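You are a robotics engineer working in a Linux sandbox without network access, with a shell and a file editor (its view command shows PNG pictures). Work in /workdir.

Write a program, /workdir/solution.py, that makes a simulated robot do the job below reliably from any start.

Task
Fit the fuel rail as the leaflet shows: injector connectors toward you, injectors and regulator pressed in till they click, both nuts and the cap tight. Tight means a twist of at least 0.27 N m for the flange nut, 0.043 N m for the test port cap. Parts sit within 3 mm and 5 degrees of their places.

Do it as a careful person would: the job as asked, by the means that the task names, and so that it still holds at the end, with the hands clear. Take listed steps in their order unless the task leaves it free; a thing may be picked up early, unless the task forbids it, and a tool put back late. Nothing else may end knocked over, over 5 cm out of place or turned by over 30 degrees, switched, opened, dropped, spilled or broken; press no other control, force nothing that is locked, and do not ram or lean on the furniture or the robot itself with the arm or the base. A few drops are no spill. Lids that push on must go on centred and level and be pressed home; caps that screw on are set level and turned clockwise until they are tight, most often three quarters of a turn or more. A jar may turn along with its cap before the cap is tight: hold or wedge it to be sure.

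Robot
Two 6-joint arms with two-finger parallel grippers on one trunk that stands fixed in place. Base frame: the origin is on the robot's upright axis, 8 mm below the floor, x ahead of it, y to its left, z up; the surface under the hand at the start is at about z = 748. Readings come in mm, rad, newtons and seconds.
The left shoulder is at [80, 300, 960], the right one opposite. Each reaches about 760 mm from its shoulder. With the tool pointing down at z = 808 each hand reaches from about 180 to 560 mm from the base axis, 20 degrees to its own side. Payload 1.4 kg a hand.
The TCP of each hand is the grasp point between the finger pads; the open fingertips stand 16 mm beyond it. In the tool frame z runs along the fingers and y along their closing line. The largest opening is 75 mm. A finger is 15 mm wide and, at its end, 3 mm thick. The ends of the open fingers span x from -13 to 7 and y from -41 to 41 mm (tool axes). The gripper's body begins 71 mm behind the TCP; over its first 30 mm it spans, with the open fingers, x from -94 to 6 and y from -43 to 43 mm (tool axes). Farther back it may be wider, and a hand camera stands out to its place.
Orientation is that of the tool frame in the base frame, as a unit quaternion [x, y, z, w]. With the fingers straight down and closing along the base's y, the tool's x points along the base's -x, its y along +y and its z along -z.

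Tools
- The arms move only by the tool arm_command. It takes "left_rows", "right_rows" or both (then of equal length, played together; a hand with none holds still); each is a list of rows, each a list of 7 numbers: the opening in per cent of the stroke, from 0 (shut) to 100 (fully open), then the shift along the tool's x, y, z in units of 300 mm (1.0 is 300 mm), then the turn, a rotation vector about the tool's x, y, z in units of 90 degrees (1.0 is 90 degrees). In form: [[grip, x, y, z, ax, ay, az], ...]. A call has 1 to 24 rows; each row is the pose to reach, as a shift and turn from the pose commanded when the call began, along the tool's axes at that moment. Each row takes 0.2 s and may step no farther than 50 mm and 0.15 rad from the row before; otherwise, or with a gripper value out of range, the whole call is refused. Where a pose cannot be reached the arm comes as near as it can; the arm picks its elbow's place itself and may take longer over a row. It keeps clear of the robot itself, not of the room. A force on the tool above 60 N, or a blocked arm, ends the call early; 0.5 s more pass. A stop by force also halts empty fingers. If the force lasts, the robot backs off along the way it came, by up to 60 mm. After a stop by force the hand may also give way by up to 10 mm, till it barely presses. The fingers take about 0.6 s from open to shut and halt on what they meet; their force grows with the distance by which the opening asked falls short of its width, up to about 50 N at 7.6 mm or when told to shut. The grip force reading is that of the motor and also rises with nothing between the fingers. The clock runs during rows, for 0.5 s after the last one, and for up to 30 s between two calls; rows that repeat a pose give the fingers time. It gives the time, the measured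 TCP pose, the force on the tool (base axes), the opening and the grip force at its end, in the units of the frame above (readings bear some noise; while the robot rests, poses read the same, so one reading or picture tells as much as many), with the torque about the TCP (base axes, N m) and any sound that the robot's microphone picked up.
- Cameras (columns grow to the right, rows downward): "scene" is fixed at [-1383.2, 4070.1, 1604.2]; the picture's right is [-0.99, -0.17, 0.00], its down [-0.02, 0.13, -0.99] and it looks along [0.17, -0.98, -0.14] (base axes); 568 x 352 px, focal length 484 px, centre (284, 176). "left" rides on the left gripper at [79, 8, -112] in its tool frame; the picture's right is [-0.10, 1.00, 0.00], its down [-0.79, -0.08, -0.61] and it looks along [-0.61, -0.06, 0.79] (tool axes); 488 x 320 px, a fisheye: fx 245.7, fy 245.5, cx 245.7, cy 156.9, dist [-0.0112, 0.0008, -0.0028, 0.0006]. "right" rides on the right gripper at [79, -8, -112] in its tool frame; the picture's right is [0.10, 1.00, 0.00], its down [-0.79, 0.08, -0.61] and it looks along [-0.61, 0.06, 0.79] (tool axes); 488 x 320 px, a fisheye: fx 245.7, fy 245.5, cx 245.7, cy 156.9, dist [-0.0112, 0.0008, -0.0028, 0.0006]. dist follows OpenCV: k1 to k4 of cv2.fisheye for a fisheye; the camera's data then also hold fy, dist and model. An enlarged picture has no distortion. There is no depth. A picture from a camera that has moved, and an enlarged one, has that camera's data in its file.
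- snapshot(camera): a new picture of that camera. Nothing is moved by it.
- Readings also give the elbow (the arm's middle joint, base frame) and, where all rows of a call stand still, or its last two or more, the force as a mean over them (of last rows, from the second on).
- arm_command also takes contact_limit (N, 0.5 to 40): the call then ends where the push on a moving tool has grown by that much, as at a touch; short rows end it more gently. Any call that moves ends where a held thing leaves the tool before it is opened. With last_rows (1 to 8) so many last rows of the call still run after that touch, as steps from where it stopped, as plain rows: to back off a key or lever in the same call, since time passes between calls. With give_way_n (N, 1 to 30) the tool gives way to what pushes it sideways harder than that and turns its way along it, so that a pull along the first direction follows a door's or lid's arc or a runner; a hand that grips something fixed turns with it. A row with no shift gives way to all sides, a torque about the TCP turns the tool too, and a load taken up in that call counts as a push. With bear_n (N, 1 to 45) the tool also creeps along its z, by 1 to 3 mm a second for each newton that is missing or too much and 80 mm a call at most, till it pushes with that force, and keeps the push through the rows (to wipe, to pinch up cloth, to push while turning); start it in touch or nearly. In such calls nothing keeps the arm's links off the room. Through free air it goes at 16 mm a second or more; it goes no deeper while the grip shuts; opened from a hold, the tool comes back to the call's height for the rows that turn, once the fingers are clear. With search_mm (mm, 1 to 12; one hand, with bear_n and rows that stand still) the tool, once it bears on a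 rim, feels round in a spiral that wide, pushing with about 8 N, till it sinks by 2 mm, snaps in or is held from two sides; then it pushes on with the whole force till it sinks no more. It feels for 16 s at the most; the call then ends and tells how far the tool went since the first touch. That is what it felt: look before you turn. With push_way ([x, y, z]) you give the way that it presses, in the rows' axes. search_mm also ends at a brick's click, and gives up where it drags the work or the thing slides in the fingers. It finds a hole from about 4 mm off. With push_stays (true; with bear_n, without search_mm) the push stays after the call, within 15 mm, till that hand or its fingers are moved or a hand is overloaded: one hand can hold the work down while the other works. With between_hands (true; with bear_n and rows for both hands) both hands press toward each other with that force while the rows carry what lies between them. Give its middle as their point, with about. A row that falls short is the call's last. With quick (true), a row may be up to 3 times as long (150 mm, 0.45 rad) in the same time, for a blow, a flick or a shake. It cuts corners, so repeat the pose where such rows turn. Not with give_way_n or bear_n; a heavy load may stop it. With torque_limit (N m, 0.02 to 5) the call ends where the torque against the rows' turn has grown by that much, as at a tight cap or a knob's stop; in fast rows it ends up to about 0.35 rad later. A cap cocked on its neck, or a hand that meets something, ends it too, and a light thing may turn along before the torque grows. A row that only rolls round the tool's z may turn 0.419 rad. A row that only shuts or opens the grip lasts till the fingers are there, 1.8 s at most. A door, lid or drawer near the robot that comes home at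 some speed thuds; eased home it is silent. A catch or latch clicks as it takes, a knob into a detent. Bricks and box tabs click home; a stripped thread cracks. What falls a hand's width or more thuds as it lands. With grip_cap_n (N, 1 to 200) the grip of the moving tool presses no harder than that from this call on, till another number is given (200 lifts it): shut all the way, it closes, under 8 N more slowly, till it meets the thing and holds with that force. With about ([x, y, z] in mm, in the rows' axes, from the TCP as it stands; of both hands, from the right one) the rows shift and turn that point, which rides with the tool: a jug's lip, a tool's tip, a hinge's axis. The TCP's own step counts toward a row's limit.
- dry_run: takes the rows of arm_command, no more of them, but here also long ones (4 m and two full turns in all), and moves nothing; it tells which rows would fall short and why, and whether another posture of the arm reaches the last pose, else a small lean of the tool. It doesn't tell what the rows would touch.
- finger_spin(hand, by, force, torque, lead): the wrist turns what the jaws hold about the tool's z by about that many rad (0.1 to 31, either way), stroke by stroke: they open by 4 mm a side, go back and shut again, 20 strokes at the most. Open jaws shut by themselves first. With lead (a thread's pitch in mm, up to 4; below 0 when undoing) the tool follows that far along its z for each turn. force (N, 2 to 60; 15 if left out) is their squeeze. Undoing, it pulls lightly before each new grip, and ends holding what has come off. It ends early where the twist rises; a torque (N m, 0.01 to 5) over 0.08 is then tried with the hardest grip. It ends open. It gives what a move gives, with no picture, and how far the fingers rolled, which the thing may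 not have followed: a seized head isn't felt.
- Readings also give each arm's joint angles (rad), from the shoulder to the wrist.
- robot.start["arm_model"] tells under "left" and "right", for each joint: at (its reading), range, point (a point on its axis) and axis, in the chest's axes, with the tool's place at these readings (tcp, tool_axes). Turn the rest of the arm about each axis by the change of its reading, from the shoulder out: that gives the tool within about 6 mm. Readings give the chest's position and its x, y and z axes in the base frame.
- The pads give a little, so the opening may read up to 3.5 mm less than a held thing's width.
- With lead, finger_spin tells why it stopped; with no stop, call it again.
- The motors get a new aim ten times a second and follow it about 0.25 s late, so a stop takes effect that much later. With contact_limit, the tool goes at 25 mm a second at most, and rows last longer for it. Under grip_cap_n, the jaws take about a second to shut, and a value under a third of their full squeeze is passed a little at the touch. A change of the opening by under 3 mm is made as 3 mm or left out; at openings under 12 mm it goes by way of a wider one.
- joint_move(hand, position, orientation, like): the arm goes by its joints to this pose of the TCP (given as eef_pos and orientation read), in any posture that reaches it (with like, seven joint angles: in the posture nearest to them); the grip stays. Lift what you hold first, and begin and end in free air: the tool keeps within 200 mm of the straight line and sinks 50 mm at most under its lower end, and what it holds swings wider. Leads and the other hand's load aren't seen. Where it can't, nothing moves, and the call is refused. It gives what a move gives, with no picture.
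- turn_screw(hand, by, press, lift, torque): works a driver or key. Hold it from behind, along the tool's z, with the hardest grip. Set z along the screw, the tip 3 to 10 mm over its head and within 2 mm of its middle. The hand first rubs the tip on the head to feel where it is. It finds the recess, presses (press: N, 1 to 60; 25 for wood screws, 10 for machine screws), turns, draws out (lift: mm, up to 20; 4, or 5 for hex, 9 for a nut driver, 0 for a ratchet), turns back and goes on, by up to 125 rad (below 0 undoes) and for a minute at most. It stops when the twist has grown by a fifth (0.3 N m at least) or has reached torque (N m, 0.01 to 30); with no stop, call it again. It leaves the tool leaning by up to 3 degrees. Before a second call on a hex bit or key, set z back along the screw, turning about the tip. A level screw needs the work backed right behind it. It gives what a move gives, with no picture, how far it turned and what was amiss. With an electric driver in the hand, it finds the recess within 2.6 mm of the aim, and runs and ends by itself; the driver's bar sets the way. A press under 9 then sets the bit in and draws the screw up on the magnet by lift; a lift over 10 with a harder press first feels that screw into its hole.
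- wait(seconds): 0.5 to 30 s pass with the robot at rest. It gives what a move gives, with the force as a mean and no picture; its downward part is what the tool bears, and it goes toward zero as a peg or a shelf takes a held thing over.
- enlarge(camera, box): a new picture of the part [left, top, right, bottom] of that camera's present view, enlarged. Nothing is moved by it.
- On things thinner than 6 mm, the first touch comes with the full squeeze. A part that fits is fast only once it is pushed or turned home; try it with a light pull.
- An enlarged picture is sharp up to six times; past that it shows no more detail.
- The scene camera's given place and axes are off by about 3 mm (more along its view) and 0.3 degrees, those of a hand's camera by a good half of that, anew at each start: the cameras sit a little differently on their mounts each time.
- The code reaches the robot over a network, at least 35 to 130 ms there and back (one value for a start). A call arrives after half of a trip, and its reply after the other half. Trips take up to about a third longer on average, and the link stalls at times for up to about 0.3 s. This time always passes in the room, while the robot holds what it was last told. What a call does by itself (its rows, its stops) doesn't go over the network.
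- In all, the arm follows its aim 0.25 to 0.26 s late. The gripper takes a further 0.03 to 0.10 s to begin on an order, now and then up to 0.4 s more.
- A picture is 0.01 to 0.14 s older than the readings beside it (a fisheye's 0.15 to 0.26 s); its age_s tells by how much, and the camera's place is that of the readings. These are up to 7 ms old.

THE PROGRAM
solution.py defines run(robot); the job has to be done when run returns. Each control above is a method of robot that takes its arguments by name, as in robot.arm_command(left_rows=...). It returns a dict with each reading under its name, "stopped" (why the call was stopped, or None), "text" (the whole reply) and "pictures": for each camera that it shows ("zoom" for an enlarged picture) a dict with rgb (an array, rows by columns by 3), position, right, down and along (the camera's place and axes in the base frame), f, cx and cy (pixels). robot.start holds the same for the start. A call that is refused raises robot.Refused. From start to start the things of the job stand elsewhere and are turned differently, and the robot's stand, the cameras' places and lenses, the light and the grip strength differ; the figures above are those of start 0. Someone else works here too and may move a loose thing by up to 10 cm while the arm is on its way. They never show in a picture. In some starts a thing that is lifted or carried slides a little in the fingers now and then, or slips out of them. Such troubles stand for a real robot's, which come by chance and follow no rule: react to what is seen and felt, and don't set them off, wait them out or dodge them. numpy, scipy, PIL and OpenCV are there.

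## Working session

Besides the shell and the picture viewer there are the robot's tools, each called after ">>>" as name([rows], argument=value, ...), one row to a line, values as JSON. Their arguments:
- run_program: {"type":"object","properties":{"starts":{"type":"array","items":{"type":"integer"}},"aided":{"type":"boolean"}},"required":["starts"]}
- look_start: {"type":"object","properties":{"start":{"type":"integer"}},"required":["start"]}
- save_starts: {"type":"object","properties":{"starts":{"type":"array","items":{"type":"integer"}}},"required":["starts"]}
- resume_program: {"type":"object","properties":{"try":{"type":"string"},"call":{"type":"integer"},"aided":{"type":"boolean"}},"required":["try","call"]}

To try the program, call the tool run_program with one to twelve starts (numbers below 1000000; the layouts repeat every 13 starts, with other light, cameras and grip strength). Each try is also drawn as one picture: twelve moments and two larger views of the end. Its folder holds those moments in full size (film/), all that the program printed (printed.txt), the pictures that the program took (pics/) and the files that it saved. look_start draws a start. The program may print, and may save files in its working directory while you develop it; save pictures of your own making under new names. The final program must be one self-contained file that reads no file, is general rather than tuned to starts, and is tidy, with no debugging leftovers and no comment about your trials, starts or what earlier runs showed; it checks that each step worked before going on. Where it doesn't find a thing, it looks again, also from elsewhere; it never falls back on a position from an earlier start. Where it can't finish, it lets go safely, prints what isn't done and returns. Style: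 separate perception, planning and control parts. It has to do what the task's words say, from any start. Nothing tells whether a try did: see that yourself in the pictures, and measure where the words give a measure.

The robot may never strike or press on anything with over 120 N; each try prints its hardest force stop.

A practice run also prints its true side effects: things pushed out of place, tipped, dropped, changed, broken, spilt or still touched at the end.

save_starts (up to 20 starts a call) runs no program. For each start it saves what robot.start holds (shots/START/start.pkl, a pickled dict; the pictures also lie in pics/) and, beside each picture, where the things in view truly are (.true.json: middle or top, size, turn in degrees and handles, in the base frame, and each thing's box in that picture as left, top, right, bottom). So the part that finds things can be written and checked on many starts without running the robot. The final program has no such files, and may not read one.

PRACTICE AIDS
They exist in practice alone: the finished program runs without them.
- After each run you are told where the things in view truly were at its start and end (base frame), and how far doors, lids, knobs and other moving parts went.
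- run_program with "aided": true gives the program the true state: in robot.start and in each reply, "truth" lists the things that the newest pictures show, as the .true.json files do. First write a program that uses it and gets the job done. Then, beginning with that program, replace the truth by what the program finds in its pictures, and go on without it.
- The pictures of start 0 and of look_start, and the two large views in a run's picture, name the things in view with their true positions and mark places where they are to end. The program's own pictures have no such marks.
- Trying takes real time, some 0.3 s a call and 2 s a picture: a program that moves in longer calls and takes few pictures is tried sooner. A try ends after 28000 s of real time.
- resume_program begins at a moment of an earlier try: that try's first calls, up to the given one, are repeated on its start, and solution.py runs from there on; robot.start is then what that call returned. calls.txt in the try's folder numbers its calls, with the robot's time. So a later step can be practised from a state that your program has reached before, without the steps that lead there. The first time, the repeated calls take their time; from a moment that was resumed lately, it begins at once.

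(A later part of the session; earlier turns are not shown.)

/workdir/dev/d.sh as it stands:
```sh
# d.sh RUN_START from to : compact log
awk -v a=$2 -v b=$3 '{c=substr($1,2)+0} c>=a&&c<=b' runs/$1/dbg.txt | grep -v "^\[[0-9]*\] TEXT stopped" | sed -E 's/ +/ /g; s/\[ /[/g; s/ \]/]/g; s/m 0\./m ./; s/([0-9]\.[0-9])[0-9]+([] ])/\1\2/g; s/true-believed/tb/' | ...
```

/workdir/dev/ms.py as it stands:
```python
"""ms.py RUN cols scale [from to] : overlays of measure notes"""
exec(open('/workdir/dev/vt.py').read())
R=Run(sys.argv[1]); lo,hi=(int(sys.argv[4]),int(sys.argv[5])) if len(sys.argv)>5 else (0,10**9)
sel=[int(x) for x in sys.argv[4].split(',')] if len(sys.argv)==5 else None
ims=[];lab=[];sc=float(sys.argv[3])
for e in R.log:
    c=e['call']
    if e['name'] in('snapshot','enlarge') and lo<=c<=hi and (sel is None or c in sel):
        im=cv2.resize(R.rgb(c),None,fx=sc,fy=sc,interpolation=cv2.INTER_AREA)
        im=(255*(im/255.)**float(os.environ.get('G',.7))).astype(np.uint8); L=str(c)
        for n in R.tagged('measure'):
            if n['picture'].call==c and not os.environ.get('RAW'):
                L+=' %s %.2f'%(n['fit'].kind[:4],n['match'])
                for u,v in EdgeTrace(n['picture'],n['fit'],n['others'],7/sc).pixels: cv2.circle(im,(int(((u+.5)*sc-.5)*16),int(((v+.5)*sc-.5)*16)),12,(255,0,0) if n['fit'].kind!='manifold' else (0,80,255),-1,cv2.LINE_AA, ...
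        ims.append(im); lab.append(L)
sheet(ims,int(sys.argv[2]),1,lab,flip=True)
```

```bash
cd /workdir; cat src/h_grasping.py
```

```text
# Points of the pad, in the tool frame, that may be laid on a part's axis.
FRONT_CORNER, PAD_TIP, BACK_CORNER = (3.3, 0, 12.5), (1, 0, 12.5), (-2.8, 0, 12.3)
PAD_MIDDLE, PAD_DEEP = (0, 0, 10), (-2, 0, 5)
BACK_OFF, HOVER, LIFT = 40.0, 14.0, 24.0
STICK_TILT = 25 * DEG    # of the hand to the driver, for reaching over the manifold
SIDE_GAPS = (9.0, 6.0, 3.5)
ROUND = ('seal', 'spacer', 'nut', 'cap', 'regulator')
THREADED, LONG = ('nut', 'cap'), ('rail', 'driver')


def pinches(kind):
    """Rows of place, axes (y along the closing line), width, pad points, greatest tilt and cost."""
    level, edge = np.eye(3), (FRONT_CORNER, PAD_TIP, BACK_CORNER)
    return {
        'seal': [(9.0 * Z, level, 23.8, None, 50, 0)],
        'nut': [(7.8 * Z, level, 14.0, None, 50, 0)],
        'cap': [(12 * Z, level, 14.4, None, 90, 0)],
        'spacer': [(18 * Z, level, 19.0, None, 90, 0)],
        'regulator': [(35.8 * Z, level, 34.2, None, 100, 0), (27.5 * Z, level, 39.6, (PAD_MIDDLE, PAD_DEEP), 150, 0.3),
                      (5.5 * Z, level, 12.8, edge, 180, 0.8)],
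        'injector': [(z * Z, level, 22.4, (FRONT_CORNER, PAD_MIDDLE, BACK_CORNER), 165, cost)
                     for z, cost in ((25, 0.15), (31, 0.05), (40, 0), (51, 0.1))]
        + [((-8.65, 0, 47.8), rot(2, np.pi / 2), 39.7, (PAD_MIDDLE, PAD_DEEP), 100, 0.1),
           (72 * Z, level, 15.6, (PAD_TIP,), 90, 2.5), (11 * Z, level, 12.8, edge, 180, 0.6),
           ((-21, 0, 47.8), rot(0, np.pi / 2), 13.8, edge, 180, 0.5), ((-21, 0, 47.8), level, 17.0, edge, 180, 0.3)],
        'rail': [((0, y, 24.5), rot(2, np.pi / 2), 21.5, (PAD_MIDDLE if 30 < abs(y) < 60 else PAD_DEEP,), 70, abs(y) / 70)
                 for y in (-62, -45, -28, -15, 0, 15, 28, 45, 62)]
        + [((0, y, 24.5), rot(1, lean * DEG) @ rot(2, np.pi / 2), 24.3, (PAD_MIDDLE,), 70, 0.95)
           for y in (-20, 0, 20) for lean in (-45, 45)],
        'driver': [(115 * Z, rot(2, flat * np.pi / 3), 26.8, (PAD_MIDDLE,), 50, 0) for flat in range(3)],
    }[kind]


def tilted_grip(place, axes, pad, tilt, turns):
    """Tool poses that lay a pad point on a place, tilted about the closing line and turned about z."""
    pad = (1 + 3.3 * np.clip(np.sin(tilt), -1, 0.7), 0, 12.5) if pad is None else pad
    return pose(place, axes @ rot(2, turns) @ rot(1, np.pi - tilt)) @ pose(-np.array(pad))


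class Grips:
    """The ways to hold a part: poses of the tool in its frame, [way, turn about a round part's axis]."""

    TURNS = np.arange(0, 360, 15) * DEG

    def __init__(self, tools, widths, costs):
        self.tools, self.widths, self.costs = np.array(tools), np.array(widths), np.array(costs)

    @staticmethod
    @lru_cache(maxsize=None)
    def of(kind, scale):
        part, rows = make(kind, np.eye(4), scale), []
        for place, axes, width, pads, most, cost in pinches(kind):
            turns = Grips.TURNS if length(place[:2]) == 0 and kind not in LONG else np.array([0, np.pi])
            fingers = hand_balls(width * scale + np.array([3, 12, 21])).reshape(-1, 4)
            for tilt in np.arange(-most, most + 1, 15 if most > 100 else 10 if most > 50 else 5) * DEG:
                for pad in pads or [None]:
                    tools = tilted_grip(scale * np.array(place), axes, pad, tilt, turns)
                    balls = placed(tools, fingers)
                    gaps = (part.distance(balls[..., :3].reshape(-1, 3)).reshape(len(tools), -1) - fingers[:, 3]).min(axis=1)
                    fault = cost + 0.15 * (pad in (FRONT_CORNER, BACK_CORNER)) + (kind == 'driver') * abs(tilt - STICK_TILT)
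                    ways = [tools][:int(gaps.min() > 1.3)] if kind in ROUND else tools[gaps > 1.3, None]
                    rows += [(way, width * scale, fault) for way in ways]
        return Grips(*zip(*rows))

    def with_held(self, tool, width, firm):
        """These ways and, as the last one, that in which the part is being held."""
        way = pose(axes=rot(2, Grips.TURNS[:self.tools.shape[1]])) @ tool
        return Grips([*self.tools, way], [*self.widths, width], [*self.costs, 0 if firm else 1])


def padded_hand(opening):
    """The bulk of the hand, with more to spare the farther from the fingertips."""
    balls = hand_balls(opening)
    balls[..., 3] += 0.045 * (16 - balls[..., 2])
    return balls


def reach_cost(margin):
    return np.where(margin < JOINT_MARGIN, np.inf, 4 * np.maximum(0.2 - margin, 0))


def opened(tools, gap):
    """The poses for fingers that stand off by gap: drawn back so that the lower one keeps its height."""
    back = gap * np.minimum(np.abs(tools[..., 2, 1]) / np.maximum(-tools[..., 2, 2], 0.1), 1.2)
    return tools @ pose(-np.multiply.outer(back, Z))


def rate_stances(world, model, tools, widths, things, lift):
    """The cost of each tool pose, with its way in along the fingers and its way up, and its best opening."""
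    def room_at(stops, rows, opening):
        room = np.full(len(rows), 6.0)
        for stop in stops:
            free = room > 0
            balls = arm_balls(model, model.solve(stop[rows[free]])[0], padded_hand(opening[free]))
            room[free] = np.minimum(room[free], world.clearance(balls, things, 6))
        return room

    backed, lifted = tools @ pose(-BACK_OFF * Z), shifted(tools, lift * Z)
    base = reach_cost(model.solve(np.stack([tools, backed, lifted]))[1].min(axis=0)) + world.wariness(tools)
    rows = np.flatnonzero(np.isfinite(base) & (place_of(backed)[:, 0] > 200))
    shut = room_at([tools, shifted(tools, lift / 2 * Z), lifted], rows, widths[rows])
    rows, shut = rows[shut > 0.3], shut[shut > 0.3]
    costs, openings = np.full(len(tools), np.inf), np.zeros(len(tools))
    for gap, squeeze in zip(SIDE_GAPS, (0, 0.15, 0.5)):
        stops = [opened(tools, gap), tools @ pose(-BACK_OFF / 2 * Z), backed]
        room = np.minimum(shut, room_at(stops, rows, widths[rows] + 2 * gap))
        cost = base[rows] + squeeze + np.where(room > 0.3, 0.3 * np.maximum(3 - room, 0), np.inf)
        better = cost < costs[rows]
        costs[rows[better]], openings[rows[better]] = cost[better], widths[rows[better]] + 2 * gap
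        again = room < np.minimum(shut, 3)
        rows, shut = rows[again], shut[again]
    return costs, openings


def evolve(merit, low, high, rounds=6):
    """The best row of parameters between the bounds that a random search finds, with its merit."""
    random, span = np.random.default_rng(0), np.subtract(high, low)
    rows = random.uniform(low, high, (12000, len(span)))
    for size in 0.06 * 0.7 ** np.arange(rounds):
        best = rows[np.argsort(-merit(rows))[:20]]
        rows = np.clip(np.vstack([best, random.normal(np.repeat(best, 25, axis=0), size * span)]), low, high)
    merits = merit(rows)
    return rows[merits.argmax()], merits.max()


class Snatch:
    """The best use of one pinch on a part in a narrow place; the fingers may come in askew and turn the part."""

    def __init__(self, world, model, part, pinch):
        self.world, self.model, self.part = world, model, part
        self.place, self.axes, width, _, most, self.cost = pinch
        self.width = width * part.scale
        row, self.merit = evolve(self._merits, (-3, -np.pi, -most * DEG, -2.8, 10, -0.6, 3),
                                 (3, np.pi, most * DEG, 3.3, 15, 0.6, 12))
        (self.take_grip,), (self.held_grip,) = self._grips(row[None])
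        self.opening = self.width + 2 * row[-1]

    def _grips(self, rows):
        along, turn, tilt, pad_x, pad_z, skew, _ = rows.T
        turn = turn if length(self.place[:2]) == 0 else np.pi * (turn > 0)
        frames = pose(self.part.scale * (self.place + np.outer(along, Z)), self.axes @ rot(2, turn))
        hands = pose(axes=rot(1, np.pi - tilt)) @ pose(-np.outer(pad_x, X) - np.outer(pad_z, Z))
        return frames @ pose(axes=rot(0, skew)) @ hands, frames @ hands

    def _own_gap(self, tools, openings):
        balls = placed(tools, hand_balls(openings)[..., :-len(BODY_BALLS), :])
        return (self.part.distance(balls[..., :3].reshape(-1, 3), 20).reshape(balls.shape[:2]) - balls[..., 3]).min(axis=1)

    def _merits(self, rows):
        takes, holds = (self.part.frame @ grips for grips in self._grips(rows))
        stops = np.stack([opened(takes, rows[:, -1]), takes @ pose(-BACK_OFF / 2 * Z), takes, shifted(takes, LIFT * Z),
                          takes @ pose(-BACK_OFF * Z)])
        q, margins = self.model.solve(stops)
        merits = margins.min(axis=0) - 1000
        fair = np.flatnonzero((margins.min(axis=0) > 0.8 * JOINT_MARGIN) & (axis_of(takes)[:, 2] < 0))[:900]
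        if len(fair):
            *_, pad_z, skew, gap = rows[fair].T
            openings = self.width + 2 * np.outer((1, 1, 0, 0), gap)
            balls = arm_balls(self.model, q[:4, fair], padded_hand(openings))
            room = self.world.clearance(balls, self.world.without(self.part), 3).min(axis=0)
            astride = self._own_gap(stops[0, fair], openings[0])
            lack = np.minimum([room, astride - 2, self._own_gap(holds[fair], self.width + 3) - 1], 0).sum(axis=0)
            merits[fair] = (0.6 * room + 0.3 * np.minimum(astride, 4) - 4 * skew ** 2 - 0.2 * np.maximum(pad_z - 12.5, 0)
                            - self.cost + 8 * lack - self.world.wariness(takes[fair]))
        return merits


def press_stance(world, model, start, spot, opening, things):
    """The cost, the tool pose and the point of the tool for pressing down on a spot with the fingertips."""
    tilts = np.arange(-30, 61, 10) * DEG
    tips = np.repeat([(1 + 5 * np.sign(tilt), 0, 16) for tilt in tilts], 24, axis=0)
    tools = np.concatenate([tilted_grip(spot, np.eye(3), tip, tilt, np.arange(24) * np.pi / 12)
                            for tilt, tip in zip(tilts, tips[::24])])
    q, margins = model.solve(np.stack([tools, shifted(tools, 10 * Z), tools @ pose(-BACK_OFF * Z)]))
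    room = world.clearance(arm_balls(model, q, padded_hand(opening)), things, 8).min(axis=0)
    costs = (reach_cost(margins.min(axis=0)) + np.where(room > 1, 0.1 * (8 - room), np.inf)
             + 0.5 * model.kinematics.sag(q[0]) + travel_length(start, q[0]) / 2000 + world.wariness(tools))
    return costs.min(), tools[costs.argmin()], tips[costs.argmin()]


class Crank:
    """A hand's swing about an upright thread: the tool's first pose from the part's foot, and the clockwise span."""

    ANGLES = np.arange(48) * 7.5 * DEG

    def __init__(self, world, model, part, seat, held=None):
        """Begins with the held grip, if one is given; else with the grip that allows the widest swing."""
        self.width = pinches(part.kind)[0][2] * part.scale
        self.opening = self.width + 13
        grips = Grips.of(part.kind, round(part.scale, 3)).tools[:, :1] if held is None else held[None, None]
        tools = pose(axes=rot(2, -self.ANGLES)) @ grips
        stops = [shifted(tools, part.place), shifted(tools, part.place) @ pose(-BACK_OFF / 2 * Z)]
        stops += [shifted(tools, place_of(seat.frame))] * (held is None)
        q, margins = model.solve(np.stack(stops))
        room = world.clearance(arm_balls(model, q, padded_hand(self.opening)), world.without(part), 4).min(axis=0)
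        ease = np.minimum((margins.min(axis=0) - JOINT_MARGIN) / 0.15, room / 4)
        ease = np.minimum.accumulate([np.roll(ease, -steps, axis=1) for steps in range(17)], axis=0)
        spans = self.ANGLES[(ease[1:] > 0).sum(axis=0)]
        merits = spans + 0.3 * np.clip(ease[[0, 8]], 0, 1).mean(axis=0) - 0.5 * axis_of(tools)[..., 2]
        best = np.unravel_index(merits.argmax() if held is None else 0, merits.shape)
        self.grip, self.span, self.merit = tools[best], spans[best], merits[best]

    def tools(self, foot, angles=0.0, lead=0.0):
        """The tool's poses at these angles, going down by lead for each turn."""
        return pose(foot - np.multiply.outer(angles * lead / (2 * np.pi), Z), rot(2, -angles)) @ self.grip


def lying_injector(side):
    """The pose of an injector that lies on one side with its middle over the origin."""
    return pose((-40, 0, 11.2), rot(1, np.pi / 2) @ rot(2, side * 95.5 * DEG))


def flat_spots(world, part, radius):
    """Free, level places between and on the things."""
    others, spots = world.without(part), level_grid((260, -600), (620, 600), 12, 0)
    spots = world.ground(spots[world.over_table(spots, 25)])
    rims = world.ground((spots[:, None] + ring_points(radius, [0], 8)).reshape(-1, 3)).reshape(len(spots), 8, 3)
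    spots = spots[(np.abs(rims[..., 2] - spots[:, 2:]).max(axis=1) < 1.5) & (world.manifold.distance(spots) > 3)]
    room = np.min([thing.distance(spots + 30 * Z, 100) for thing in others if 'block' not in thing.kind], axis=0)
    for block in world.of_kind('seal block', 'parts block'):
        bumps = [thing.place for thing in load_of(block)]
        holes = block.point(INJECTOR_HOLES if block.kind == 'seal block' else [REGULATOR_HOLE])
        room = np.minimum(room, length(spots[:, None] - np.vstack([bumps, holes] if radius < 30 else bumps)).min(axis=1) + 8)
    spots, room = spots[room > radius + 18], room[room > radius + 18]
    return spots[summits(spots, np.minimum(room, radius + 50) / 150 + 3 - length(spots[:, :2] - (360, 0)) / 300, 85, 12)]


class Berth:
    """A pose at which a part may be set down, at a fee; it goes by depth into or onto its host."""

    def __init__(self, frame, fee=0.0, host=None, depth=0.0):
        self.frame, self.fee, self.host, self.depth = frame, fee, host, depth

    @property
    def mouth(self):
        return place_of(self.frame) + self.depth * Z

    def holds(self, part):
        """Whether the part is in this berth, however far it is turned or pushed home."""
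        offset = part.place - place_of(self.frame)
        return self.depth > 0 and length(offset[:2]) < 5 and -5 < offset[2] < self.depth and axis_of(part.frame)[2] > 0.94


def stations(world, part, seat):
    """Berths at which a part may be put down to be taken up anew."""
    scale, yaws = world.scale, pose(axes=rot(2, np.arange(12) * np.pi / 6))

    def lying(rests, fee):
        return [Berth(pose(spot) @ yaw @ pose(scale * place_of(rest), axes_of(rest)), fee)
                for spot in flat_spots(world, part, 34) for rest in rests for yaw in yaws]

    def empty(place):
        return all(length((thing.place - place)[:2]) > 25 for thing in world.of_kind(part.kind) if thing is not part)

    if part.kind == 'injector':
        holes = [(block, block.point(hole - NOZZLE * Z), 0.9) for block in world.of_kind('seal block')
                 for hole in INJECTOR_HOLES]
        holes += [(world.manifold, place, 0.4 if length(place - place_of(seat.frame)) > 5 else -0.4)
                  for place in world.manifold.point(SEATS['injector'])]
        return lying([lying_injector(side) for side in (-1, 1)], 0.1) + [
            Berth(pose(place) @ yaw, fee, host, seat.depth) for host, place, fee in holes if empty(place) for yaw in yaws]
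    if part.kind == 'regulator':
        return lying([pose((-27.5, 0, 19.8), rot(1, np.pi / 2))], 1.0) + [
            Berth(pose(block.point(REGULATOR_HOLE - SPIGOT * Z)), 0.3, block, seat.depth)
            for block in world.of_kind('parts block')]
    if part.kind == 'rail':
        turns = pose(axes=rot(2, np.array([0, 160, 170, 180, 190, 200]) * DEG))
        frames = (shifted(part.frame, level_grid((-105, -60), (75, 60), 15, 0))[:, None] @ turns).reshape(-1, 4, 4)
        cups, bulk = (placed(frames, scale * points) for points in (np.outer(BOSS_Y, Y), part.shape.balls[:, :3]))
        room = np.min([thing.distance(bulk.reshape(-1, 3)) for thing in world.without(part)], axis=0).reshape(len(frames), -1)
        merits = (np.minimum(room.min(axis=1), 45) - 17) * world.over_table(cups).all(axis=1)
        return [Berth(frame, 0.5) for frame in frames[summits(cups.reshape(len(frames), -1), merits, 70, 30)]]
    return [Berth(pose(spot) @ yaw, 0.1) for spot in flat_spots(world, part, 15) for yaw in yaws[:1 + (part.kind == 'nut')]]


class Hop:
    """One arm takes a part up in one grip and sets it down at a berth."""

    def __init__(self, side, width, firm, take, put, berth, held_grip=None):
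        self.side, self.width, self.firm, self.berth = side, width, firm, berth
        (self.take_grip, self.take_opening), (self.put_grip, self.put_opening) = take, put
        self.held_grip = self.take_grip if held_grip is None else held_grip


class Relay:
    """Finds the cheapest chain of hops that brings a part to one of some berths, the goals.

    Costs are first guessed from reach alone, and worked out only for the places of the best chain.
    """

    def __init__(self, world, models, part, goals, held=None):
        """held: the side, the tool's pose in the part's frame, the width and firmness, if the part is in a hand."""
        self.world, self.models, self.part, self.goals = world, models, part, goals
        self.grips = Grips.of(part.kind, round(part.scale, 3))
        if held:
            self.grips = self.grips.with_held(*held[1:])
        self.berths, self.rated = [], {}
        self.costs = {side: np.zeros((0, len(self.grips.costs))) for side in models}
        self._add([Berth(part.frame, depth=10), *goals])
        for side in models if held else ():
            self.costs[side][0], self.rated[side, 0] = np.inf, np.zeros((2, len(self.grips.costs)), int)
            self.costs[side][0, -1] = 0 if side == held[0] else np.inf

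    def _guess(self, side, frame):
        tools = frame @ self.grips.tools
        costs = np.full(tools.shape[:2], np.inf)
        fair = (axis_of(tools)[..., 2] < 0.1) & (length(place_of(tools) - self.models[side].kinematics.base) < 790)
        fair[fair] = (placed(tools[fair], BODY_BALLS) @ [0, 0, 1, -1]).min(axis=-1) > self.world.table + 5
        tilt = angle_between(axis_of(tools[fair]), -Z)
        costs[fair] = (reach_cost(self.models[side].solve(tools[fair])[1]) + 0.3 * tilt ** 2
                       + 0.6 * np.abs(axis_of(tools[fair], 1)[:, 2]))
        return costs

    def _add(self, berths):
        self.berths += berths
        for side, costs in self.costs.items():
            self.costs[side] = np.vstack([costs] + [self._guess(side, berth.frame).min(axis=1) for berth in berths])

    def _rate(self, side, place):
        frame, model = self.berths[place].frame, self.models[side]
        costs = self._guess(side, frame)
        openings = np.zeros(costs.shape)
        ways, turns = np.nonzero(np.isfinite(costs))
        tools = frame @ self.grips.tools[ways, turns]
        exact, openings[ways, turns] = rate_stances(self.world, model, tools, self.grips.widths[ways],
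                                                    self.world.without(self.part), self.berths[place].depth + HOVER)
        q, margins = model.solve(tools)
        pressed = place == 1 and self.part.kind in ('injector', 'regulator')
        costs[ways, turns] += exact - reach_cost(margins) + 0.2 * pressed * model.kinematics.sag(q)
        if self.part.kind == 'nut' and place == 0:
            costs[:, np.arange(len(Grips.TURNS)) % 4 > 0] = np.inf
        if self.part.kind in THREADED and place == 1:
            stroke = np.cumprod([np.roll(costs, turns, axis=1) < 1.5 for turns in range(1, 9)], axis=0)
            costs += np.tensordot([0.6, 0.4, 0.3, 0.2, 0.05, 0.05, 0.05, 0.05], 1 - stroke, 1)
        best = costs.argmin(axis=1)
        self.costs[side][place] = costs.min(axis=1)
        self.rated[side, place] = best, openings[np.arange(len(best)), best]

    def _chain(self):
        """The cheapest chain by the present costs, as rows of side, way, place and next place."""
        fees = np.array([berth.fee for berth in self.berths])
        to_go = np.full(len(fees), np.inf)
        to_go[1:1 + len(self.goals)] = 0
        steps = {}
        for _ in range(5):
            for side, costs in self.costs.items():
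                onward = costs + (to_go + fees)[:, None]
                onward[0] = np.inf
                goals = onward.argmin(axis=0)
                total = 1 + costs + onward.min(axis=0) + self.grips.costs
                ways, least = total.argmin(axis=1), total.min(axis=1)
                for place in np.flatnonzero(least < to_go):
                    to_go[place], steps[place] = least[place], (side, ways[place], place, goals[ways[place]])
        chain = [steps[0]] if 0 in steps else []
        while chain and chain[-1][3] in steps:
            chain.append(steps[chain[-1][3]])
        return to_go[0], chain

    def _search(self):
        while True:
            cost, chain = self._chain()
            unrated = [(side, place) for side, _, *places in chain for place in places if (side, place) not in self.rated]
            if not unrated:
                return cost, chain
            self._rate(*min(unrated, key=lambda pair: pair[1]))

    def _stance(self, side, way, place):
        turns, openings = self.rated[side, place]
        return self.grips.tools[way, turns[way]], openings[way]

    def taking_cost(self):
        for side in self.models:
            self._rate(side, 0)
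        return min((costs[0] + self.grips.costs).min() for costs in self.costs.values())

    def plan(self, good_enough=2.2):
        """The cost and the hops; none if there is no chain."""
        cost, chain = self._search()
        if cost > good_enough and len(self.goals) == 1 and self.part.kind != 'driver':
            self._add(stations(self.world, self.part, self.berths[1]))
            cost, chain = self._search()
        return cost, [Hop(side, self.grips.widths[way], self.grips.costs[way] < 1, self._stance(side, way, place),
                          self._stance(side, way, goal), self.berths[goal])
                      for side, way, place, goal in chain]


def plan_hops(world, models, part, goals, held=None):
    """The cost and the hops of the best chain.

    Where no common grip will do, it begins with a snatch, or is only a snatch that has no grip for setting down.
    """
    cost, hops = Relay(world, models, part, goals, held).plan()
    if held or part.kind in LONG or hops and hops[0].firm:
        return cost, hops
    snatches = [(side, Snatch(world, model, part, pinch)) for side, model in models.items() for pinch in pinches(part.kind)
                if length(part.middle - model.kinematics.base) < 800]
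    least = 0 if hops else -2.5
    for side, snatch in sorted(snatches, key=lambda option: -option[1].merit)[:4]:
        dbg('  snatch', side, '%.1f w%.0f' % (snatch.merit, snatch.width / part.scale), length(difference(snatch.take_grip, snatch.held_grip)[3:]) // DEG)  #dev
        if snatch.merit > least:
            take, firm = (snatch.take_grip, snatch.opening), snatch.cost < 1
            onward_cost, onward = Relay(world, models, part, goals, (side, snatch.held_grip, snatch.width, firm)).plan()
            if onward:
                onward[0].take_grip, onward[0].take_opening = take
                return onward_cost, onward
            hops = hops or [Hop(side, snatch.width, firm, take, (None, None), Berth(part.frame), snatch.held_grip)]
    return cost, hops


def pointing(azimuth, tilt, roll):
    """The axes of a tool that is tilted from straight down toward an azimuth."""
    return rot(2, azimuth) @ rot(1, np.pi - tilt) @ rot(2, roll)


def unloading_stance(world, model, part, frame, opening):
    """A tool pose that has a part, held at that frame, as low as can be over a free spot; None if there is none."""
    spots, held = flat_spots(world, part, 34), part.at(frame)
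    balls = np.vstack([padded_hand(opening), held.balls()])

    def stances(rows):
        tools = pose(axes=pointing(*rows.T[1:])) @ pose(-held.middle)
        heights = 2 - (placed(tools, balls) @ [0, 0, 1, -1]).min(axis=-1)
        return shifted(tools, spots[rows[:, 0].astype(int)] + np.outer(heights, Z)), heights

    def merits(rows):
        tools, heights = stances(rows)
        q, margins = model.solve(np.stack([tools, shifted(tools, HOVER * Z), tools @ pose(-BACK_OFF * Z)]))
        fair = margins.min(axis=0) > JOINT_MARGIN
        fair[fair] = world.clearance(arm_balls(model, q[:, fair], balls), world.without(part), 3).min(axis=0) > 1
        return 1000 * fair - heights

    row, merit = evolve(merits, (0, -2, 0, -2), (len(spots) - 0.01, 2, 1.4, 2)) if len(spots) else (None, 0)
    return stances(row[None])[0][0] if merit > 0 else None


def ways_out(world, models, part, drift):
    """Straight shifts, with their merits, after which a hand can take a part, however it has turned on the way.

    The part isn't one of the world's things; drift is the way that it has come, and shouldn't go back.
    """
    def ease(shift):
        turns = pose(part.middle + shift, rot(2, np.arange(4) * np.pi / 2 - heading(axis_of(part.frame))))
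        return np.mean([Relay(world, models, part.at(frame), []).taking_cost() < 2
                        for frame in turns @ shifted(part.frame, -part.middle)])

    middle, shifts = world.ground(part.middle[None])[0] + 3 * Z, np.arange(0, 401, 10)[:, None, None] * ring_points(1, [0], 72)
    gaps = np.min([thing.distance(middle + shifts.reshape(-1, 3)) for thing in world.solids()], axis=0).reshape(-1, 72)
    free = (np.minimum.accumulate(gaps) > np.clip(gaps[0] - 3, 1, 16)) & (gaps > 26)
    off_edge = world.over_table(middle + shifts, 15) | ((middle + shifts)[..., 0] > 350)
    shifts = shifts[free & off_edge & (length(shifts) > 15)]
    shifts = shifts[summits(shifts, 500 - length(shifts), 24, 90)]
    eases = np.array([ease(shift) for shift in shifts])
    merits = (eases > 0) * (10 + 6 * eases - length(shifts) / 80 - 4 * (shifts @ drift < 0))
    return [(shifts[index], merits[index]) for index in summits(shifts, merits, 70, 5)]


class Shove:
    """The best straight push by the nose of the held driver that takes a part some way along a shift."""

    def __init__(self, world, model, frame, part, shift):
        """frame is the driver's pose in the tool frame; the world holds neither the driver nor the part."""
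        self.world, self.model, self.part, self.shift = world, model, part, shift
        centre = np.average(part.balls()[:, :3], axis=0, weights=part.balls()[:, 3] ** 3)
        self.floor, self.travel = world.ground(centre[None])[0], np.clip(length(shift) + 12, 30, 65)
        heights = np.arange(DRIVER_NOSE / 2, 110, 8)
        radii = np.interp(heights, (12, 24, 52, 60), (DRIVER_NOSE, 12, 11, 21))
        self.stick = placed(frame, world.scale * (np.outer(heights, [0, 0, 1, 0]) + np.outer(radii, [0, 0, 0, 1])))
        row, self.merit = evolve(self._merits, (-1.7, 0, -2.1, -0.7, -12, 20, 3.5), (1.7, 1.4, 2.1, 0.7, 12, 65, 11), 9)
        self.stops = self._tools(row[None])[:, 0] @ frame
        self.outcome = self.travel * unit(place_of(self.stops[3] - self.stops[1]))

    def _tools(self, rows):
        """Tool poses above the start, at the start, halfway, at the end and above it."""
        swerve, aside, back, height = rows.T[3:, :, None]
        way = rot(2, swerve[:, 0]) @ unit(self.shift)
        start = self.floor + aside * np.cross(Z, way) - back * way + (height + self.stick[0, 3]) * Z
        run = (self.travel + 7) * way
        noses = np.stack([start + 36 * Z, start, start + run / 2, start + run, start + run - 8 * way + 36 * Z])
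        return shifted(pose(axes=pointing(*rows.T[:3])) @ pose(-self.stick[0, :3]), noses)

    def _merits(self, rows):
        tools = self._tools(rows)
        q, margins = self.model.solve(tools)
        merits = margins.min(axis=0) - 1000
        fair = np.flatnonzero(margins.min(axis=0) > JOINT_MARGIN)[:900]
        if len(fair):
            swerve, aside, back, height = rows[fair].T[3:]
            balls = arm_balls(self.model, q[:, fair], np.vstack([padded_hand(27) + [0, 0, 0, 4], self.stick]))
            room = self.world.clearance(balls, self.world.without(), 4).min(axis=0)
            gap = self.world.clearance(placed(tools[:2, fair], self.stick) + [0, 0, 9, 0], [
                self.part.at(shifted(self.part.frame, 9 * Z))], 7).min(axis=0)
            merits[fair] = (room + 0.5 * gap + 8 * np.minimum([room - 1, gap - 3], 0).sum(axis=0) - 3 * swerve ** 2
                            - 0.2 * np.abs(aside) - 0.04 * back - 0.25 * height - reach_cost(margins[:, fair].min(axis=0)))
        return merits


def plan_shove(world, models, side, driver, frame, part, drift):
    """The first push of the best way out that the driver, held at that frame, can follow to its end; or None."""
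    world, options = copy(world), []
    world.things = world.without(part, driver)[1:]
    for shift, merit in ways_out(world, models, part, drift):
        rest = min(length(shift), 35) * unit(shift)
        first, last = (Shove(world, models[side], frame, part.at(shifted(part.frame, shift - way)), way) for way in (shift, rest))
        dbg('  way', shift, '%.1f %.1f %.1f' % (merit, first.merit, last.merit))  #dev
        if first.merit > -3:
            options.append((merit + min(first.merit - 3, 0) + np.clip(last.merit - 4.5, -8, 0), first))
        if first.merit > 2 and last.merit > 4:
            break
    return max(options, key=lambda option: option[0])[1] if options else None
```

```bash
cd /workdir; sed -n 1,135p src/c_things.py | cut -c1-170; for r in runs/06[012]_*; do grep -h "stroke h" $r/dbg.txt | awk '{print $7}' | tr '\n' ' ' | cut -c1-230; echo; done | head -14
```

```text
# The things at size factor 1.  Each stands on its origin with z up; x points away from the robot
# and y to its left when the thing is fitted.

ORIGIN = np.zeros(3)
PITCH = 91.0
BOSS_Y = PITCH * np.array([1.5, 0.5, -0.5, -1.5])
BOSS_TOP, SEAL_FLOOR = 71.1, 66.1
STUD_X, STUD_Y, POST_TOP, STUD_TOP = 45.2, (PITCH, -PITCH), 110.9, 154.5
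PLATE = ((-65.6, -202.2, 0), (130.7, 202.2, 6))
SEAL_HEIGHT, SPACER_HEIGHT, NUT_HEIGHT, CAP_HEIGHT = 10.9, 27.2, 9.0, 17.0
NOZZLE, INJECTOR_HEIGHT, SPIGOT = 19.3, 78.9, 11.9
BAR_SIDE, BAR_LOW, BAR_TOP, TAB_LOW, TAB_TOP = 10.75, 14.9, 34.2, 16.0, 19.2
PORT_Y, PORT_FOOT, PORT_TOP = 160.6, 39.7, 48.7
SOCKET_Y, SOCKET_TOP = -160.9, 47.0
BLOCK_PITCH, BLOCK_HALF = 64.2, (133.7, 69.5)
SEAL_BLOCK_TOP, PARTS_BLOCK_TOP, STAND_TOP = 28.6, 21.3, 36.5
DRIVER_DEPTH, DRIVER_NOSE = 27.8, 10.3
SEAL_SPOTS = [(BLOCK_PITCH * k, 37.3, SEAL_BLOCK_TOP) for k in (-1.5, -0.5, 0.5, 1.5)]
INJECTOR_HOLES = [(BLOCK_PITCH * k, -26.8, SEAL_BLOCK_TOP) for k in (-1.5, -0.5, 0.5, 1.5)]
SPACER_SPOTS = [(BLOCK_PITCH * k, 34.5, PARTS_BLOCK_TOP) for k in (-1.5, -0.5)]
NUT_SPOTS = [(BLOCK_PITCH * k, -34.5, PARTS_BLOCK_TOP) for k in (-1.5, -0.5)]
CAP_SPOT, REGULATOR_HOLE = (37.0, -35.0, PARTS_BLOCK_TOP), (36.1, 30.6, PARTS_BLOCK_TOP)
RAIL_SEAT = POST_TOP + SPACER_HEIGHT - TAB_LOW
SEATS = {
    'seal': [(0, y, SEAL_FLOOR) for y in BOSS_Y],
    'injector': [(0, y, SEAL_FLOOR + SEAL_HEIGHT - NOZZLE) for y in BOSS_Y],
    'spacer': [(STUD_X, y, POST_TOP) for y in STUD_Y],
    'rail': [(0, 0, RAIL_SEAT)],
    'nut': [(STUD_X, y, RAIL_SEAT + TAB_TOP) for y in STUD_Y],
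    'cap': [(0, PORT_Y, RAIL_SEAT + PORT_FOOT)],
    'regulator': [(0, SOCKET_Y, RAIL_SEAT + SOCKET_TOP - SPIGOT)],
}


def rectangle(low, high, z):
    return np.array([(low[0], low[1], z), (high[0], low[1], z), (high[0], high[1], z), (low[0], high[1], z)])


def manifold_shape():
    shape = Shape()
    shape.block(*PLATE)
    for z in (0, 6):
        shape.loop(rectangle(*PLATE, z))
    for near, far in ((-38.7, -25.9), (93.1, 106.2)):
        shape.hull([(x, side * y, z) for x in (near, far) for side in (-1, 1)
                    for y, z in ((175.8, 6), (175.8, 49.7), (171.8, 57.7))])
        shape.box((near, -175.8, 0), (far, 175.8, 57.7))
        for x in (near, far):
            for z in (6, 57.7):
                shape.line((x, -166, z), (x, 166, z))
            for y in (-175.8, 175.8):
                shape.line((x, y, 16), (x, y, 47.7))
    for y in BOSS_Y:
        shape.lathe((0, y, 0), Z, [(17.5, 30, ''), (17.5, 46, '|'), (17.5, 67.5, 'o|'), (17.5, BOSS_TOP, 'o'),
                                   (13.6, BOSS_TOP, 'o'), (13, 69.1, 'o'), (13, SEAL_FLOOR, 'o'),
                                   (7, SEAL_FLOOR, 'o'), (7, 52, '')])
        shape.lathe((0, y, 30.1), X, [(21.9, -25.9, 'o|'), (21.9, 93.1, 'o')])
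        shape.circle(np.array([-38.7, y, 30.1]), X, 18.3)
        shape.rod((0, y, 0), Z, 17.5, 30, BOSS_TOP)
        shape.rod((0, y, 30.1), X, 21.9, -26, 93)
    for y in STUD_Y:
        shape.lathe((STUD_X, y, 0), Z, [(14, 6, ''), (12.3, 53, '|'), (10.2, POST_TOP, 'o'), (4.1, POST_TOP, 'o|'),
                                        (4.1, STUD_TOP - 1, ''), (3.5, STUD_TOP, 'o'), (0, STUD_TOP, '')])
        shape.block((STUD_X - 4, y - 30, 6), (STUD_X + 4, y + 30, 44))
        shape.rod((STUD_X, y, 0), Z, 13, 6, 60)
        shape.rod((STUD_X, y, 0), Z, 11, 60, POST_TOP)
        shape.rod((STUD_X, y, 0), Z, 4.1, POST_TOP, STUD_TOP)
    for y in (-PITCH, 0, PITCH):
        shape.circle(np.array([-38.7, y, 47.6]), X, 4.1)
    for x in (-52.9, 120.7):
        for y in (-191.6, 191.6):
            shape.lathe((x, y, 0), Z, [(8.5, 6, ''), (8.5, 6.8, 'o'), (5.5, 6.8, ''), (5.5, 11, ''), (0, 11, '')])
            shape.rod((x, y, 0), Z, 6.5, 6, 11)
    return shape


def ring_shape(radius, height, bore, bevel):
    shape = Shape()
    shape.lathe(ORIGIN, Z, [(bore, 1.3, 'o'), (bore + 1.3, 0, 'o'), (radius - bevel, 0, ''), (radius, bevel, 'o|'),
                            (radius, height - bevel, 'o'), (radius - bevel, height, 'o'),
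                            (bore + 1.3, height, 'o'), (bore, height - 1.3, 'o'), (bore, 1.3, '')])
    shape.rod(ORIGIN, Z, radius, 0, height)
    return shape


def cap_shape():
    shape = Shape()
    shape.lathe(ORIGIN, Z, [(0, 0, ''), (7.2, 0, 'o|'), (7.2, 10.7, 'o|'), (7.2, 15.9, 'o'), (3.5, 16.7, ''),
                            (0, CAP_HEIGHT, '')])
    shape.rod(ORIGIN, Z, 7.2, 0, CAP_HEIGHT)
    return shape


def nut_shape():
    """Its flats face along y and at every 60 degrees from there."""
    shape = Shape()
    shape.lathe(ORIGIN, Z, [(4.6, 0, ''), (9.3, 0, 'o'), (9.3, 1.6, 'o'), (7, 2.5, ''), (4.6, 2.5, '')])
    shape.circle(NUT_HEIGHT * Z, Z, 4.6)
    corners = np.array([(8.1 * np.cos(k), 8.1 * np.sin(k), 0) for k in np.arange(6) * np.pi / 3])
    shape.hull(np.vstack([corners + 1.6 * Z, corners + NUT_HEIGHT * Z]))
    shape.loop(corners + NUT_HEIGHT * Z)
    for corner in corners:
        shape.line(corner + 2.5 * Z, corner + NUT_HEIGHT * Z)
    shape.rod(ORIGIN, Z, 9.3, 0, 1.6)
    shape.rod(ORIGIN, Z, 7, 1.6, NUT_HEIGHT)
    return shape


def regulator_shape():
    shape = Shape()
    shape.lathe(ORIGIN, Z, [(0, 0, ''), (4.5, 0, 'o|'), (6.4, 3.2, '|'), (6.4, SPIGOT, 'o'), (10.6, SPIGOT, '|'),
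                            (17.2, 16.2, 'o|'), (17.2, 25.8, 'o'), (19.8, 25.8, 'o|'), (19.8, 29.1, 'o'),
                            (17.1, 29.1, 'o|'), (17.1, 39.8, '|'), (13.9, 44.2, 'o'), (2.3, 44.2, '|'),
                            (2.3, 53.1, ''), (3.1, 53.1, '|'), (2.1, 57.2, 'o'), (0, 57.2, '')])
    for radius, low, high in ((6.4, 0, SPIGOT), (13, SPIGOT, 44.2), (17.2, 16, 40.5), (19.8, 25.8, 29.1),
                              (3, 44.2, 57.2)):
        shape.rod(ORIGIN, Z, radius, low, high)
    return shape


def injector_shape():
    """Its connector points along -x."""
    shape = Shape()
    shape.lathe(ORIGIN, Z, [(0, 0, ''), (4.2, 0, 'o|'), (6.4, 4.4, '|'), (6.4, NOZZLE, 'o'), (9.5, NOZZLE, 'o'),
                            (11.2, 20.9, 'o|'), (11.2, 36.4, 'o|'), (11.2, 54.8, '|'), (8.5, 58.9, 'o'),
                            (5.9, 58.9, 'o|'), (5.9, 69.5, 'o|'), (7.8, 71.6, '|'), (5.9, 75.4, 'o|'),
                            (4.9, INJECTOR_HEIGHT, 'o'), (0, INJECTOR_HEIGHT, '')])
    shape.block((-28.5, -8.5, 40.9), (-5, 8.5, 54.7))
    end = np.array([(-28.5, y, z) for y, z in ((-8.5, 40.9), (8.5, 40.9), (8.5, 54.7), (-8.5, 54.7))])
    shape.loop(end)
    for corner in end:
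        shape.line(corner, corner + 19 * X)
    for radius, low, high in ((6.4, 0, NOZZLE), (11.2, 20, 56), (5.9, 56, INJECTOR_HEIGHT), (7.8, 70.5, 73.5)):
        shape.rod(ORIGIN, Z, radius, low, high)
    return shape

12.4 14.0 12.4 12.6 12.4 12.4 12.4 12.6 16.6 16.6 14.2 12.6 12.4 12.4 12.4 14.0 16.6 14.0 15.6 16.4 16.4 16.6 12.4 14.0 16.6 12.6 14.4 12.6 12.4 13.8 12.6 12.4 16.4 12.4 12.6 12.4 12.6 12.0 16.4 11.8 12.8 12.4 12.8 12.6 12.4 12.6 

16.0 11.8 11.8 15.9 16.1 13.3 13.5 12.2 12.0 12.0 11.6 13.0 13.0 13.4 13.3 13.3 12.1 12.0 12.0 12.0 11.4 12.0 12.0 11.7 12.1 12.0 12.1 12.0 12.0 16.0 12.0 12.1 12.1 12.1 12.0 12.1 12.1 12.3 12.3 12.3 12.3 

15.6 15.6 15.6 15.6 12.7 15.6 15.6 15.6 15.6 13.7 15.6 15.6 11.8 15.8 11.8 11.0 11.0 11.0 12.7 11.8 11.8 11.8 12.0 11.8 11.8 15.6 13.2 13.4 13.2 13.4 13.7 15.6 13.7 13.4 13.7 12.0 11.8 14.9 12.0 12.0 12.0 12.0 12.0 12.0 12.0 12.0 

17.9 17.9 15.4 13.6 13.6 17.7 13.8 13.8 13.8 13.8 13.6 13.8 17.9 13.6 13.8 13.6 13.6 13.6 13.6 13.8 13.6 13.6 13.6 13.6 13.6 17.9 13.6 15.0 18.4 17.7 17.9 15.2 17.9 15.2 18.2 15.4 17.7 17.9 17.2 13.8 13.8 13.8 13.8 13.8 13.8 13.8 

16.5 16.0 16.0 16.2 16.0 15.2 15.5 12.5 16.0 14.0 14.0 15.8 16.0 13.2 16.0 16.2 16.0 12.5 12.5 13.5 16.0 14.0 16.0 16.0 16.0 13.8 16.5 16.2 16.2 12.2 16.5 12.2 12.2 16.2 16.5 16.0 13.0 13.0 15.5 12.2 12.5 12.5 12.2 12.5 12.5 12.2 

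17.9 15.2 17.6 17.2 13.3 13.3 14.4 14.8 15.2 14.8 17.6 17.6 17.6 14.8 15.2 17.6 13.3 17.6 17.6 14.8 17.6 15.2 14.8 17.6 17.6 15.2 14.8 13.3 13.3 13.3 17.6 17.6 14.8 17.6 17.6 15.2 17.6 16.8 13.3 13.7 13.7 13.3 13.7 13.3 13.3 13.7 

17.8 15.1 13.7 15.1 15.4 15.0 13.5 13.7 17.7 15.1 17.8 13.5 13.7 13.3 13.7 13.5 13.7 13.8 14.5 14.8 13.5 13.5 17.7 13.9 13.7 13.5 13.5 13.5 13.3 13.5 17.7 18.0 14.2 18.3 14.4 17.8 17.2 14.4 13.8 13.7 13.8 13.8 13.8 13.9 13.9 0.0 1
```

```bash
cd /workdir; bash dev/d.sh 062_start133 827 865; echo ...; bash dev/d.sh 062_start133 1069 1185 | grep -v "see held driver\|cannot be pushed"
```

```text
[827] plan driver 1.3 R(29/0>27/0)
[831] see stand m .74 n 264 [0.7 1.6 -1.2] [0.0 0.0 0.0]
[834] wider 0.6 0.73
[834] see stand m .63 n 360 [-2.3 -1.2 -0.5] [-0.1 0.1 0.1]
[835] at 6 [1.6 -0.3 3.1] [-0.0 -0.0 -0.3] [-5.2 2.5 -0.5]
[836] see stand m .68 n 271 [0.0 -0.1 -0.5] [-0.0 0.0 0.0]
[837] see stand m .69 n 262 [0.6 0.1 -0.2] [-0.0 0.1 0.0]
[837] wider 0.5 0.61
[837] see held driver m .61 n 546 [2.4 1.7 -3.3] [-0.2 0.3 -0.0]
[837] sight [3.4 1.1 0.3] None
[838] at 4 [-2.5 -0.0 3.3] [-0.2 0.4 0.0] [6. -3.5 -2.2]
[839] at -3.5 [-2.5 2.5 -0.6] [0.3 0.4 -0.0] [-0.8 -0.6 8.3]
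[841] see stand m .68 n 270 [0.7 1.4 0.8] [0.0 -0.0 0.0]
[842] see stand m .73 n 262 [0.0 -0.0 -0.0] [-0.0 0.0 0.0]
[842] wider 0.6 0.63
[842] see held driver m .63 n 550 [-1.8 -1.1 -0.5] [0.7 -1.2 0.1]
[842] sight [-4.4 3.4 3.4] None
[843] at 4 [-1.1 3.3 3.7] [0.4 0.1 0.0] [1.1 -1.2 -0.5]
[844] at -3.5 [-0.8 2.4 -1.6] [0.3 0.1 0.2] [-3.7 3.5 4.1]
[845] at -7.0 [-0.7 2.7 -2.7] [0.5 0.1 -0.4] [-5.9 3.7 9.8]
[847] see stand m .73 n 269 [-0.5 -0.8 -0.7] [-0.0 -0.0 0.0]
[848] see stand m .72 n 262 [0.0 -0.0 0.0] [-0.0 0.1 0.1]
[848] wider 0.6 0.62
[848] see held driver m .62 n 557 [0.4 0.1 -0.6] [0.0 0.0 0.1]
[848] sight [1.4 3.2 3.7] None
[849] at 4 [4.1 -0.9 6.0] [-0.0 -0.4 0.1] [-4.2 3.8 -2.8]
[850] at -3.5 [0.6 -0.0 -4.7] [0.0 0.1 -0.0] [-3.5 2.6 -0.8]
[851] at -7.0 [0.8 0.0 -7.2] [-0.0 -0.0 0.0] [0.5 -0.7 0.6]
[854] lowered [0.1 0.5 -0.9] [3.1 -3.3 7.3]
[857] see stand m .72 n 379 [-0.5 -0.2 0.3] [0.0 -0.0 0.0]
[857] wider 0.6 0.73
[857] see driver m .73 n 289 [0.8 -0.4 6.] [0.2 -2.0 -0.9]
[857] plan nut 2.1 R(44/0>45/0)
[859] see nut m .81 n 214 [-2.6 2.2 0.4] [0.0 0.0 0.2]
[859] room 3.5 0.3 [2.6 -2.2 -0.4]
[861] see nut m .78 n 177 [0.2 -0.0 -0.9] [0.0 0.0 -0.6]
[862] at grip [-0.1 -0.6 -0.0] [-1.7 -1.2 2.4]
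[864] gripped 15.9 13.0 [0.6 -0.7 0.6] [0.3 -1.4 0.0]
...
[1069] see manifold m .70 n 1411 [0.0 0.5 0.7] [-0.2 0.0 -0.0]
[1069] see nut m .80 n 176 [0.4 -0.4 0.4] [-0.0 0.4 -25.7]
[1069] RESULT 0.8 mm .4 deg None
[1069] snatch left -1000.2 w14 34.0
[1069] snatch right -1000.4 w14 28.0
[1069] plan nut inf 
[1069] SETBACK there is no way to bring the nut to its place 
[1071] see nut m .87 n 43 [-2.2 2.7 -3.2] [-0.2 0.1 -0.]
[1072] see manifold m .79 n 822 [2.7 -2.6 1.3] [-0.0 0.1 -0.0]
[1072] plan driver 1.1 R(24/1>25/0)
[1076] see driver m .68 n 247 [1.2 4.8 -3.2] [-0.5 1.8 0.0]
[1076] room 9.0 0.5 [-1.2 -4.8 3.2]
[1078] see driver m .66 n 351 [0.1 0.2 -0.2] [-0.7 0.0 0.2]
[1081] at grip [-0.2 0.7 -0.6] [2.5 -2.5 0.8]
[1082] gripped 24.6 24.9 [0.1 -0.0 -0.2] [3.1 -1.1 1.4]
[1085] see stand m .79 n 293 [-2.8 1.3 -0.4] [-0.1 0.1 0.2]
[1088] wider 0.5 0.64
[1088] see stand m .57 n 394 [-1.6 -1.6 -0.2] [-0.2 0.2 0.1]
[1089] see stand m .78 n 279 [0.4 -0.1 0.0] [-0.0 0.0 0.1]
[1090] wider 0.6 0.77
[1090] see stand m .77 n 313 [0.2 0.2 -0.1] [-0.6 0.5 0.1]
[1090] sight [-1.1 1.7 9.7] None
[1098] plan driver 1.3 R(25/0>24/0)
[1102] see stand m .78 n 240 [-1.8 1.2 -1.1] [-0.1 0.1 0.2]
[1105] see stand m .67 n 386 [0.5 -0.9 -0.0] [-0.1 0.1 0.1]
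[1106] at 6 [1.6 -0.2 5.5] [0.0 -0.2 -0.4] [-1.4 0.1 -2.8]
[1107] see stand m .79 n 291 [0.0 0.2 0.2] [-0.0 0.0 0.1]
[1108] see stand m .70 n 270 [-0.4 0.1 -0.7] [-0.0 0.0 0.0]
[1108] wider 0.6 0.65
[1108] sight [1.7 -3.3 0.6] None
[1109] at 4 [0.2 -0.4 5.4] [-0.0 0.0 0.0] [2.8 -2.2 -1.2]
[1110] at -3.5 [0.1 -0.2 -2.6] [-0.0 0.1 0.0] [-0.7 0.3 2.6]
[1111] at -7.0 [0.1 -0.3 -3.1] [-0.1 0.0 0.0] [-1. 0.8 8.1]
[1113] see stand m .80 n 308 [-0.1 -0.0 0.3] [-0.0 0.0 0.1]
[1114] see stand m .73 n 270 [-0.0 -0.0 0.0] [-0.1 0.1 0.0]
[1114] wider 0.6 0.66
[1114] sight [-0.7 0.6 1.2] None
[1115] at 4 [0.5 -0.5 5.3] [-0.0 -0.0 0.0] [-3.1 -0.3 -3.6]
[1116] at -3.5 [-0.1 0.7 -2.8] [0.1 0.0 -0.0] [0.7 -0.1 3.4]
[1117] at -7.0 [-0.6 0.2 -3.6] [0.0 0.1 0.0] [3.6 -1.3 10.6]
[1120] lowered [-2.1 -7.6 14.1] [-4.2 2.4 26.5]
[1121] lowered [-1.4 -13.0 14.3] [-2.6 1.1 25.9]
[1123] lowered [1.3 -12.5 11.2] [-2.9 2.3 20.6]
[1125] lowered [0.8 -13.9 11.1] [-4. 2. 19.9]
[1125] SETBACK the driver sticks on its way in 
[1126] plan driver 1.5 R(25/0>23/0)
[1128] wider 0.4 0.73
[1128] see stand m .73 n 196 [-0.5 7.0 -1.9] [0.0 0.8 1.5]
[1131] wider 0.4 0.59
[1131] see stand m .59 n 407 [1.5 1.3 -1.2] [-0.6 0.6 0.5]
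[1132] at 6 [1.1 -0.4 5.5] [-0.1 -0.1 -0.2] [5.9 -3.5 -1.8]
[1133] wider 0.4 0.60
[1133] see stand m .60 n 298 [0.7 0.3 1.0] [0.1 0.4 1.1]
[1134] wider 0.4 0.57
[1134] see stand m .49 n 307 [0.1 0.3 -0.6] [-0.0 0.0 0.0]
[1134] wider 0.3 0.67
[1134] sight [1.1 18.2 7.3] None
[1135] at 4 [-0.4 1.5 4.1] [0.4 0.1 0.4] [5.1 -1.6 -1.]
[1136] at -3.5 [-1.0 -0.0 -2.8] [-0.0 0.3 0.0] [-3.3 1. 3.3]
[1137] at -7.0 [-0.8 -0.3 -3.5] [-0.1 0.1 0.0] [-5. 2.4 6.7]
[1140] lowered [-0.1 -22.0 11.7] [-3.5 0.9 17.]
[1141] lowered [-0.6 -22.4 11.8] [-4.1 0.9 15.]
[1143] lowered [-1.1 -23.7 11.8] [-4.1 1.4 14.8]
[1145] lowered [-1.4 -24.0 11.6] [0.8 -0.5 18.]
[1145] SETBACK the driver sticks on its way in 
[1146] plan driver 1.8 R(33/1>32/1)
[1148] wider 0.3 0.48
[1148] see stand m .48 n 165 [-0.7 6.6 -2.2] [0. 0.2 0.6]
[1148] no view right the stand is not where it was
[1151] wider 0.4 0.56
[1151] see stand m .47 n 403 [1.9 1.6 -1.8] [-0.0 0.0 0.0]
[1151] no view left the stand is not where it was
[1152] at 6 [0.1 0.2 5.8] [0. -0.0 -0.1] [-0.5 0.3 1.3]
[1152] SETBACK the place of the driver is not to be seen 
[1153] plan driver 2.1 R(33/1>32/1)
[1157] wider 0.3 0.47
[1157] see stand m .47 n 173 [-0.3 7.8 -2.3] [0.0 0.6 1.2]
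[1157] no view right the stand is not where it was
[1160] wider 0.4 0.58
[1160] see stand m .58 n 398 [1.6 2.1 -0.7] [-0.8 0.6 0.7]
[1161] at 6 [0.3 -0.0 6.9] [-0. -0.0 -0.0] [5.5 -2.1 -2.]
[1162] wider 0.4 0.54
[1162] see stand m .46 n 311 [-0.1 0.3 -0.7] [-0.0 0.0 0.0]
[1162] SETBACK the place of the driver is not to be seen 
[1163] plan driver 2.3 R(33/1>32/1)
[1167] wider 0.3 0.44
[1167] see stand m .44 n 169 [-0.4 6.0 -3.5] [0.0 0.1 0.5]
[1167] no view right the stand is not where it was
[1170] wider 0.4 0.57
[1170] see stand m .57 n 393 [1.9 2. -1.4] [-0.8 0.7 0.6]
[1171] at 6 [-0.8 0.6 4.3] [0.0 -0.0 -0.3] [0.7 0. -0.1]
[1172] wider 0.4 0.52
[1172] see stand m .52 n 308 [-0.4 0.7 -1.4] [-0.4 0.4 0.3]
[1172] wider 0.3 0.73
[1172] sight [-0.0 17.1 11.9] None
[1172] SETBACK the driver has turned in the fingers 
[1173] plan driver 1.9 R(47/2>45/2)
[1177] wider 0.3 0.43
[1177] see stand m .36 n 129 [-0.0 2.9 -3.5] [0.0 -0.0 0.]
[1177] no view right the stand is not where it was
[1180] wider 0.5 0.60
[1180] see stand m .60 n 399 [1.4 2.2 -1.6] [-0.7 0.6 0.8]
[1181] at 6 [-1.8 0.0 4.7] [0.0 0.3 0.1] [1.2 0.2 0.1]
[1182] wider 0.4 0.55
[1182] see stand m .46 n 305 [0.0 0.0 -0.1] [-0.0 0.0 0.0]
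[1182] SETBACK the place of the driver is not to be seen 
[1183] plan driver 2.2 R(47/2>45/2)
```

```bash
cd /workdir; python3 dev/ms.py 062_start133 4 0.8 1107,1108,1113,1114,1128,1133,1134,1160
```

```text
(no output)
```

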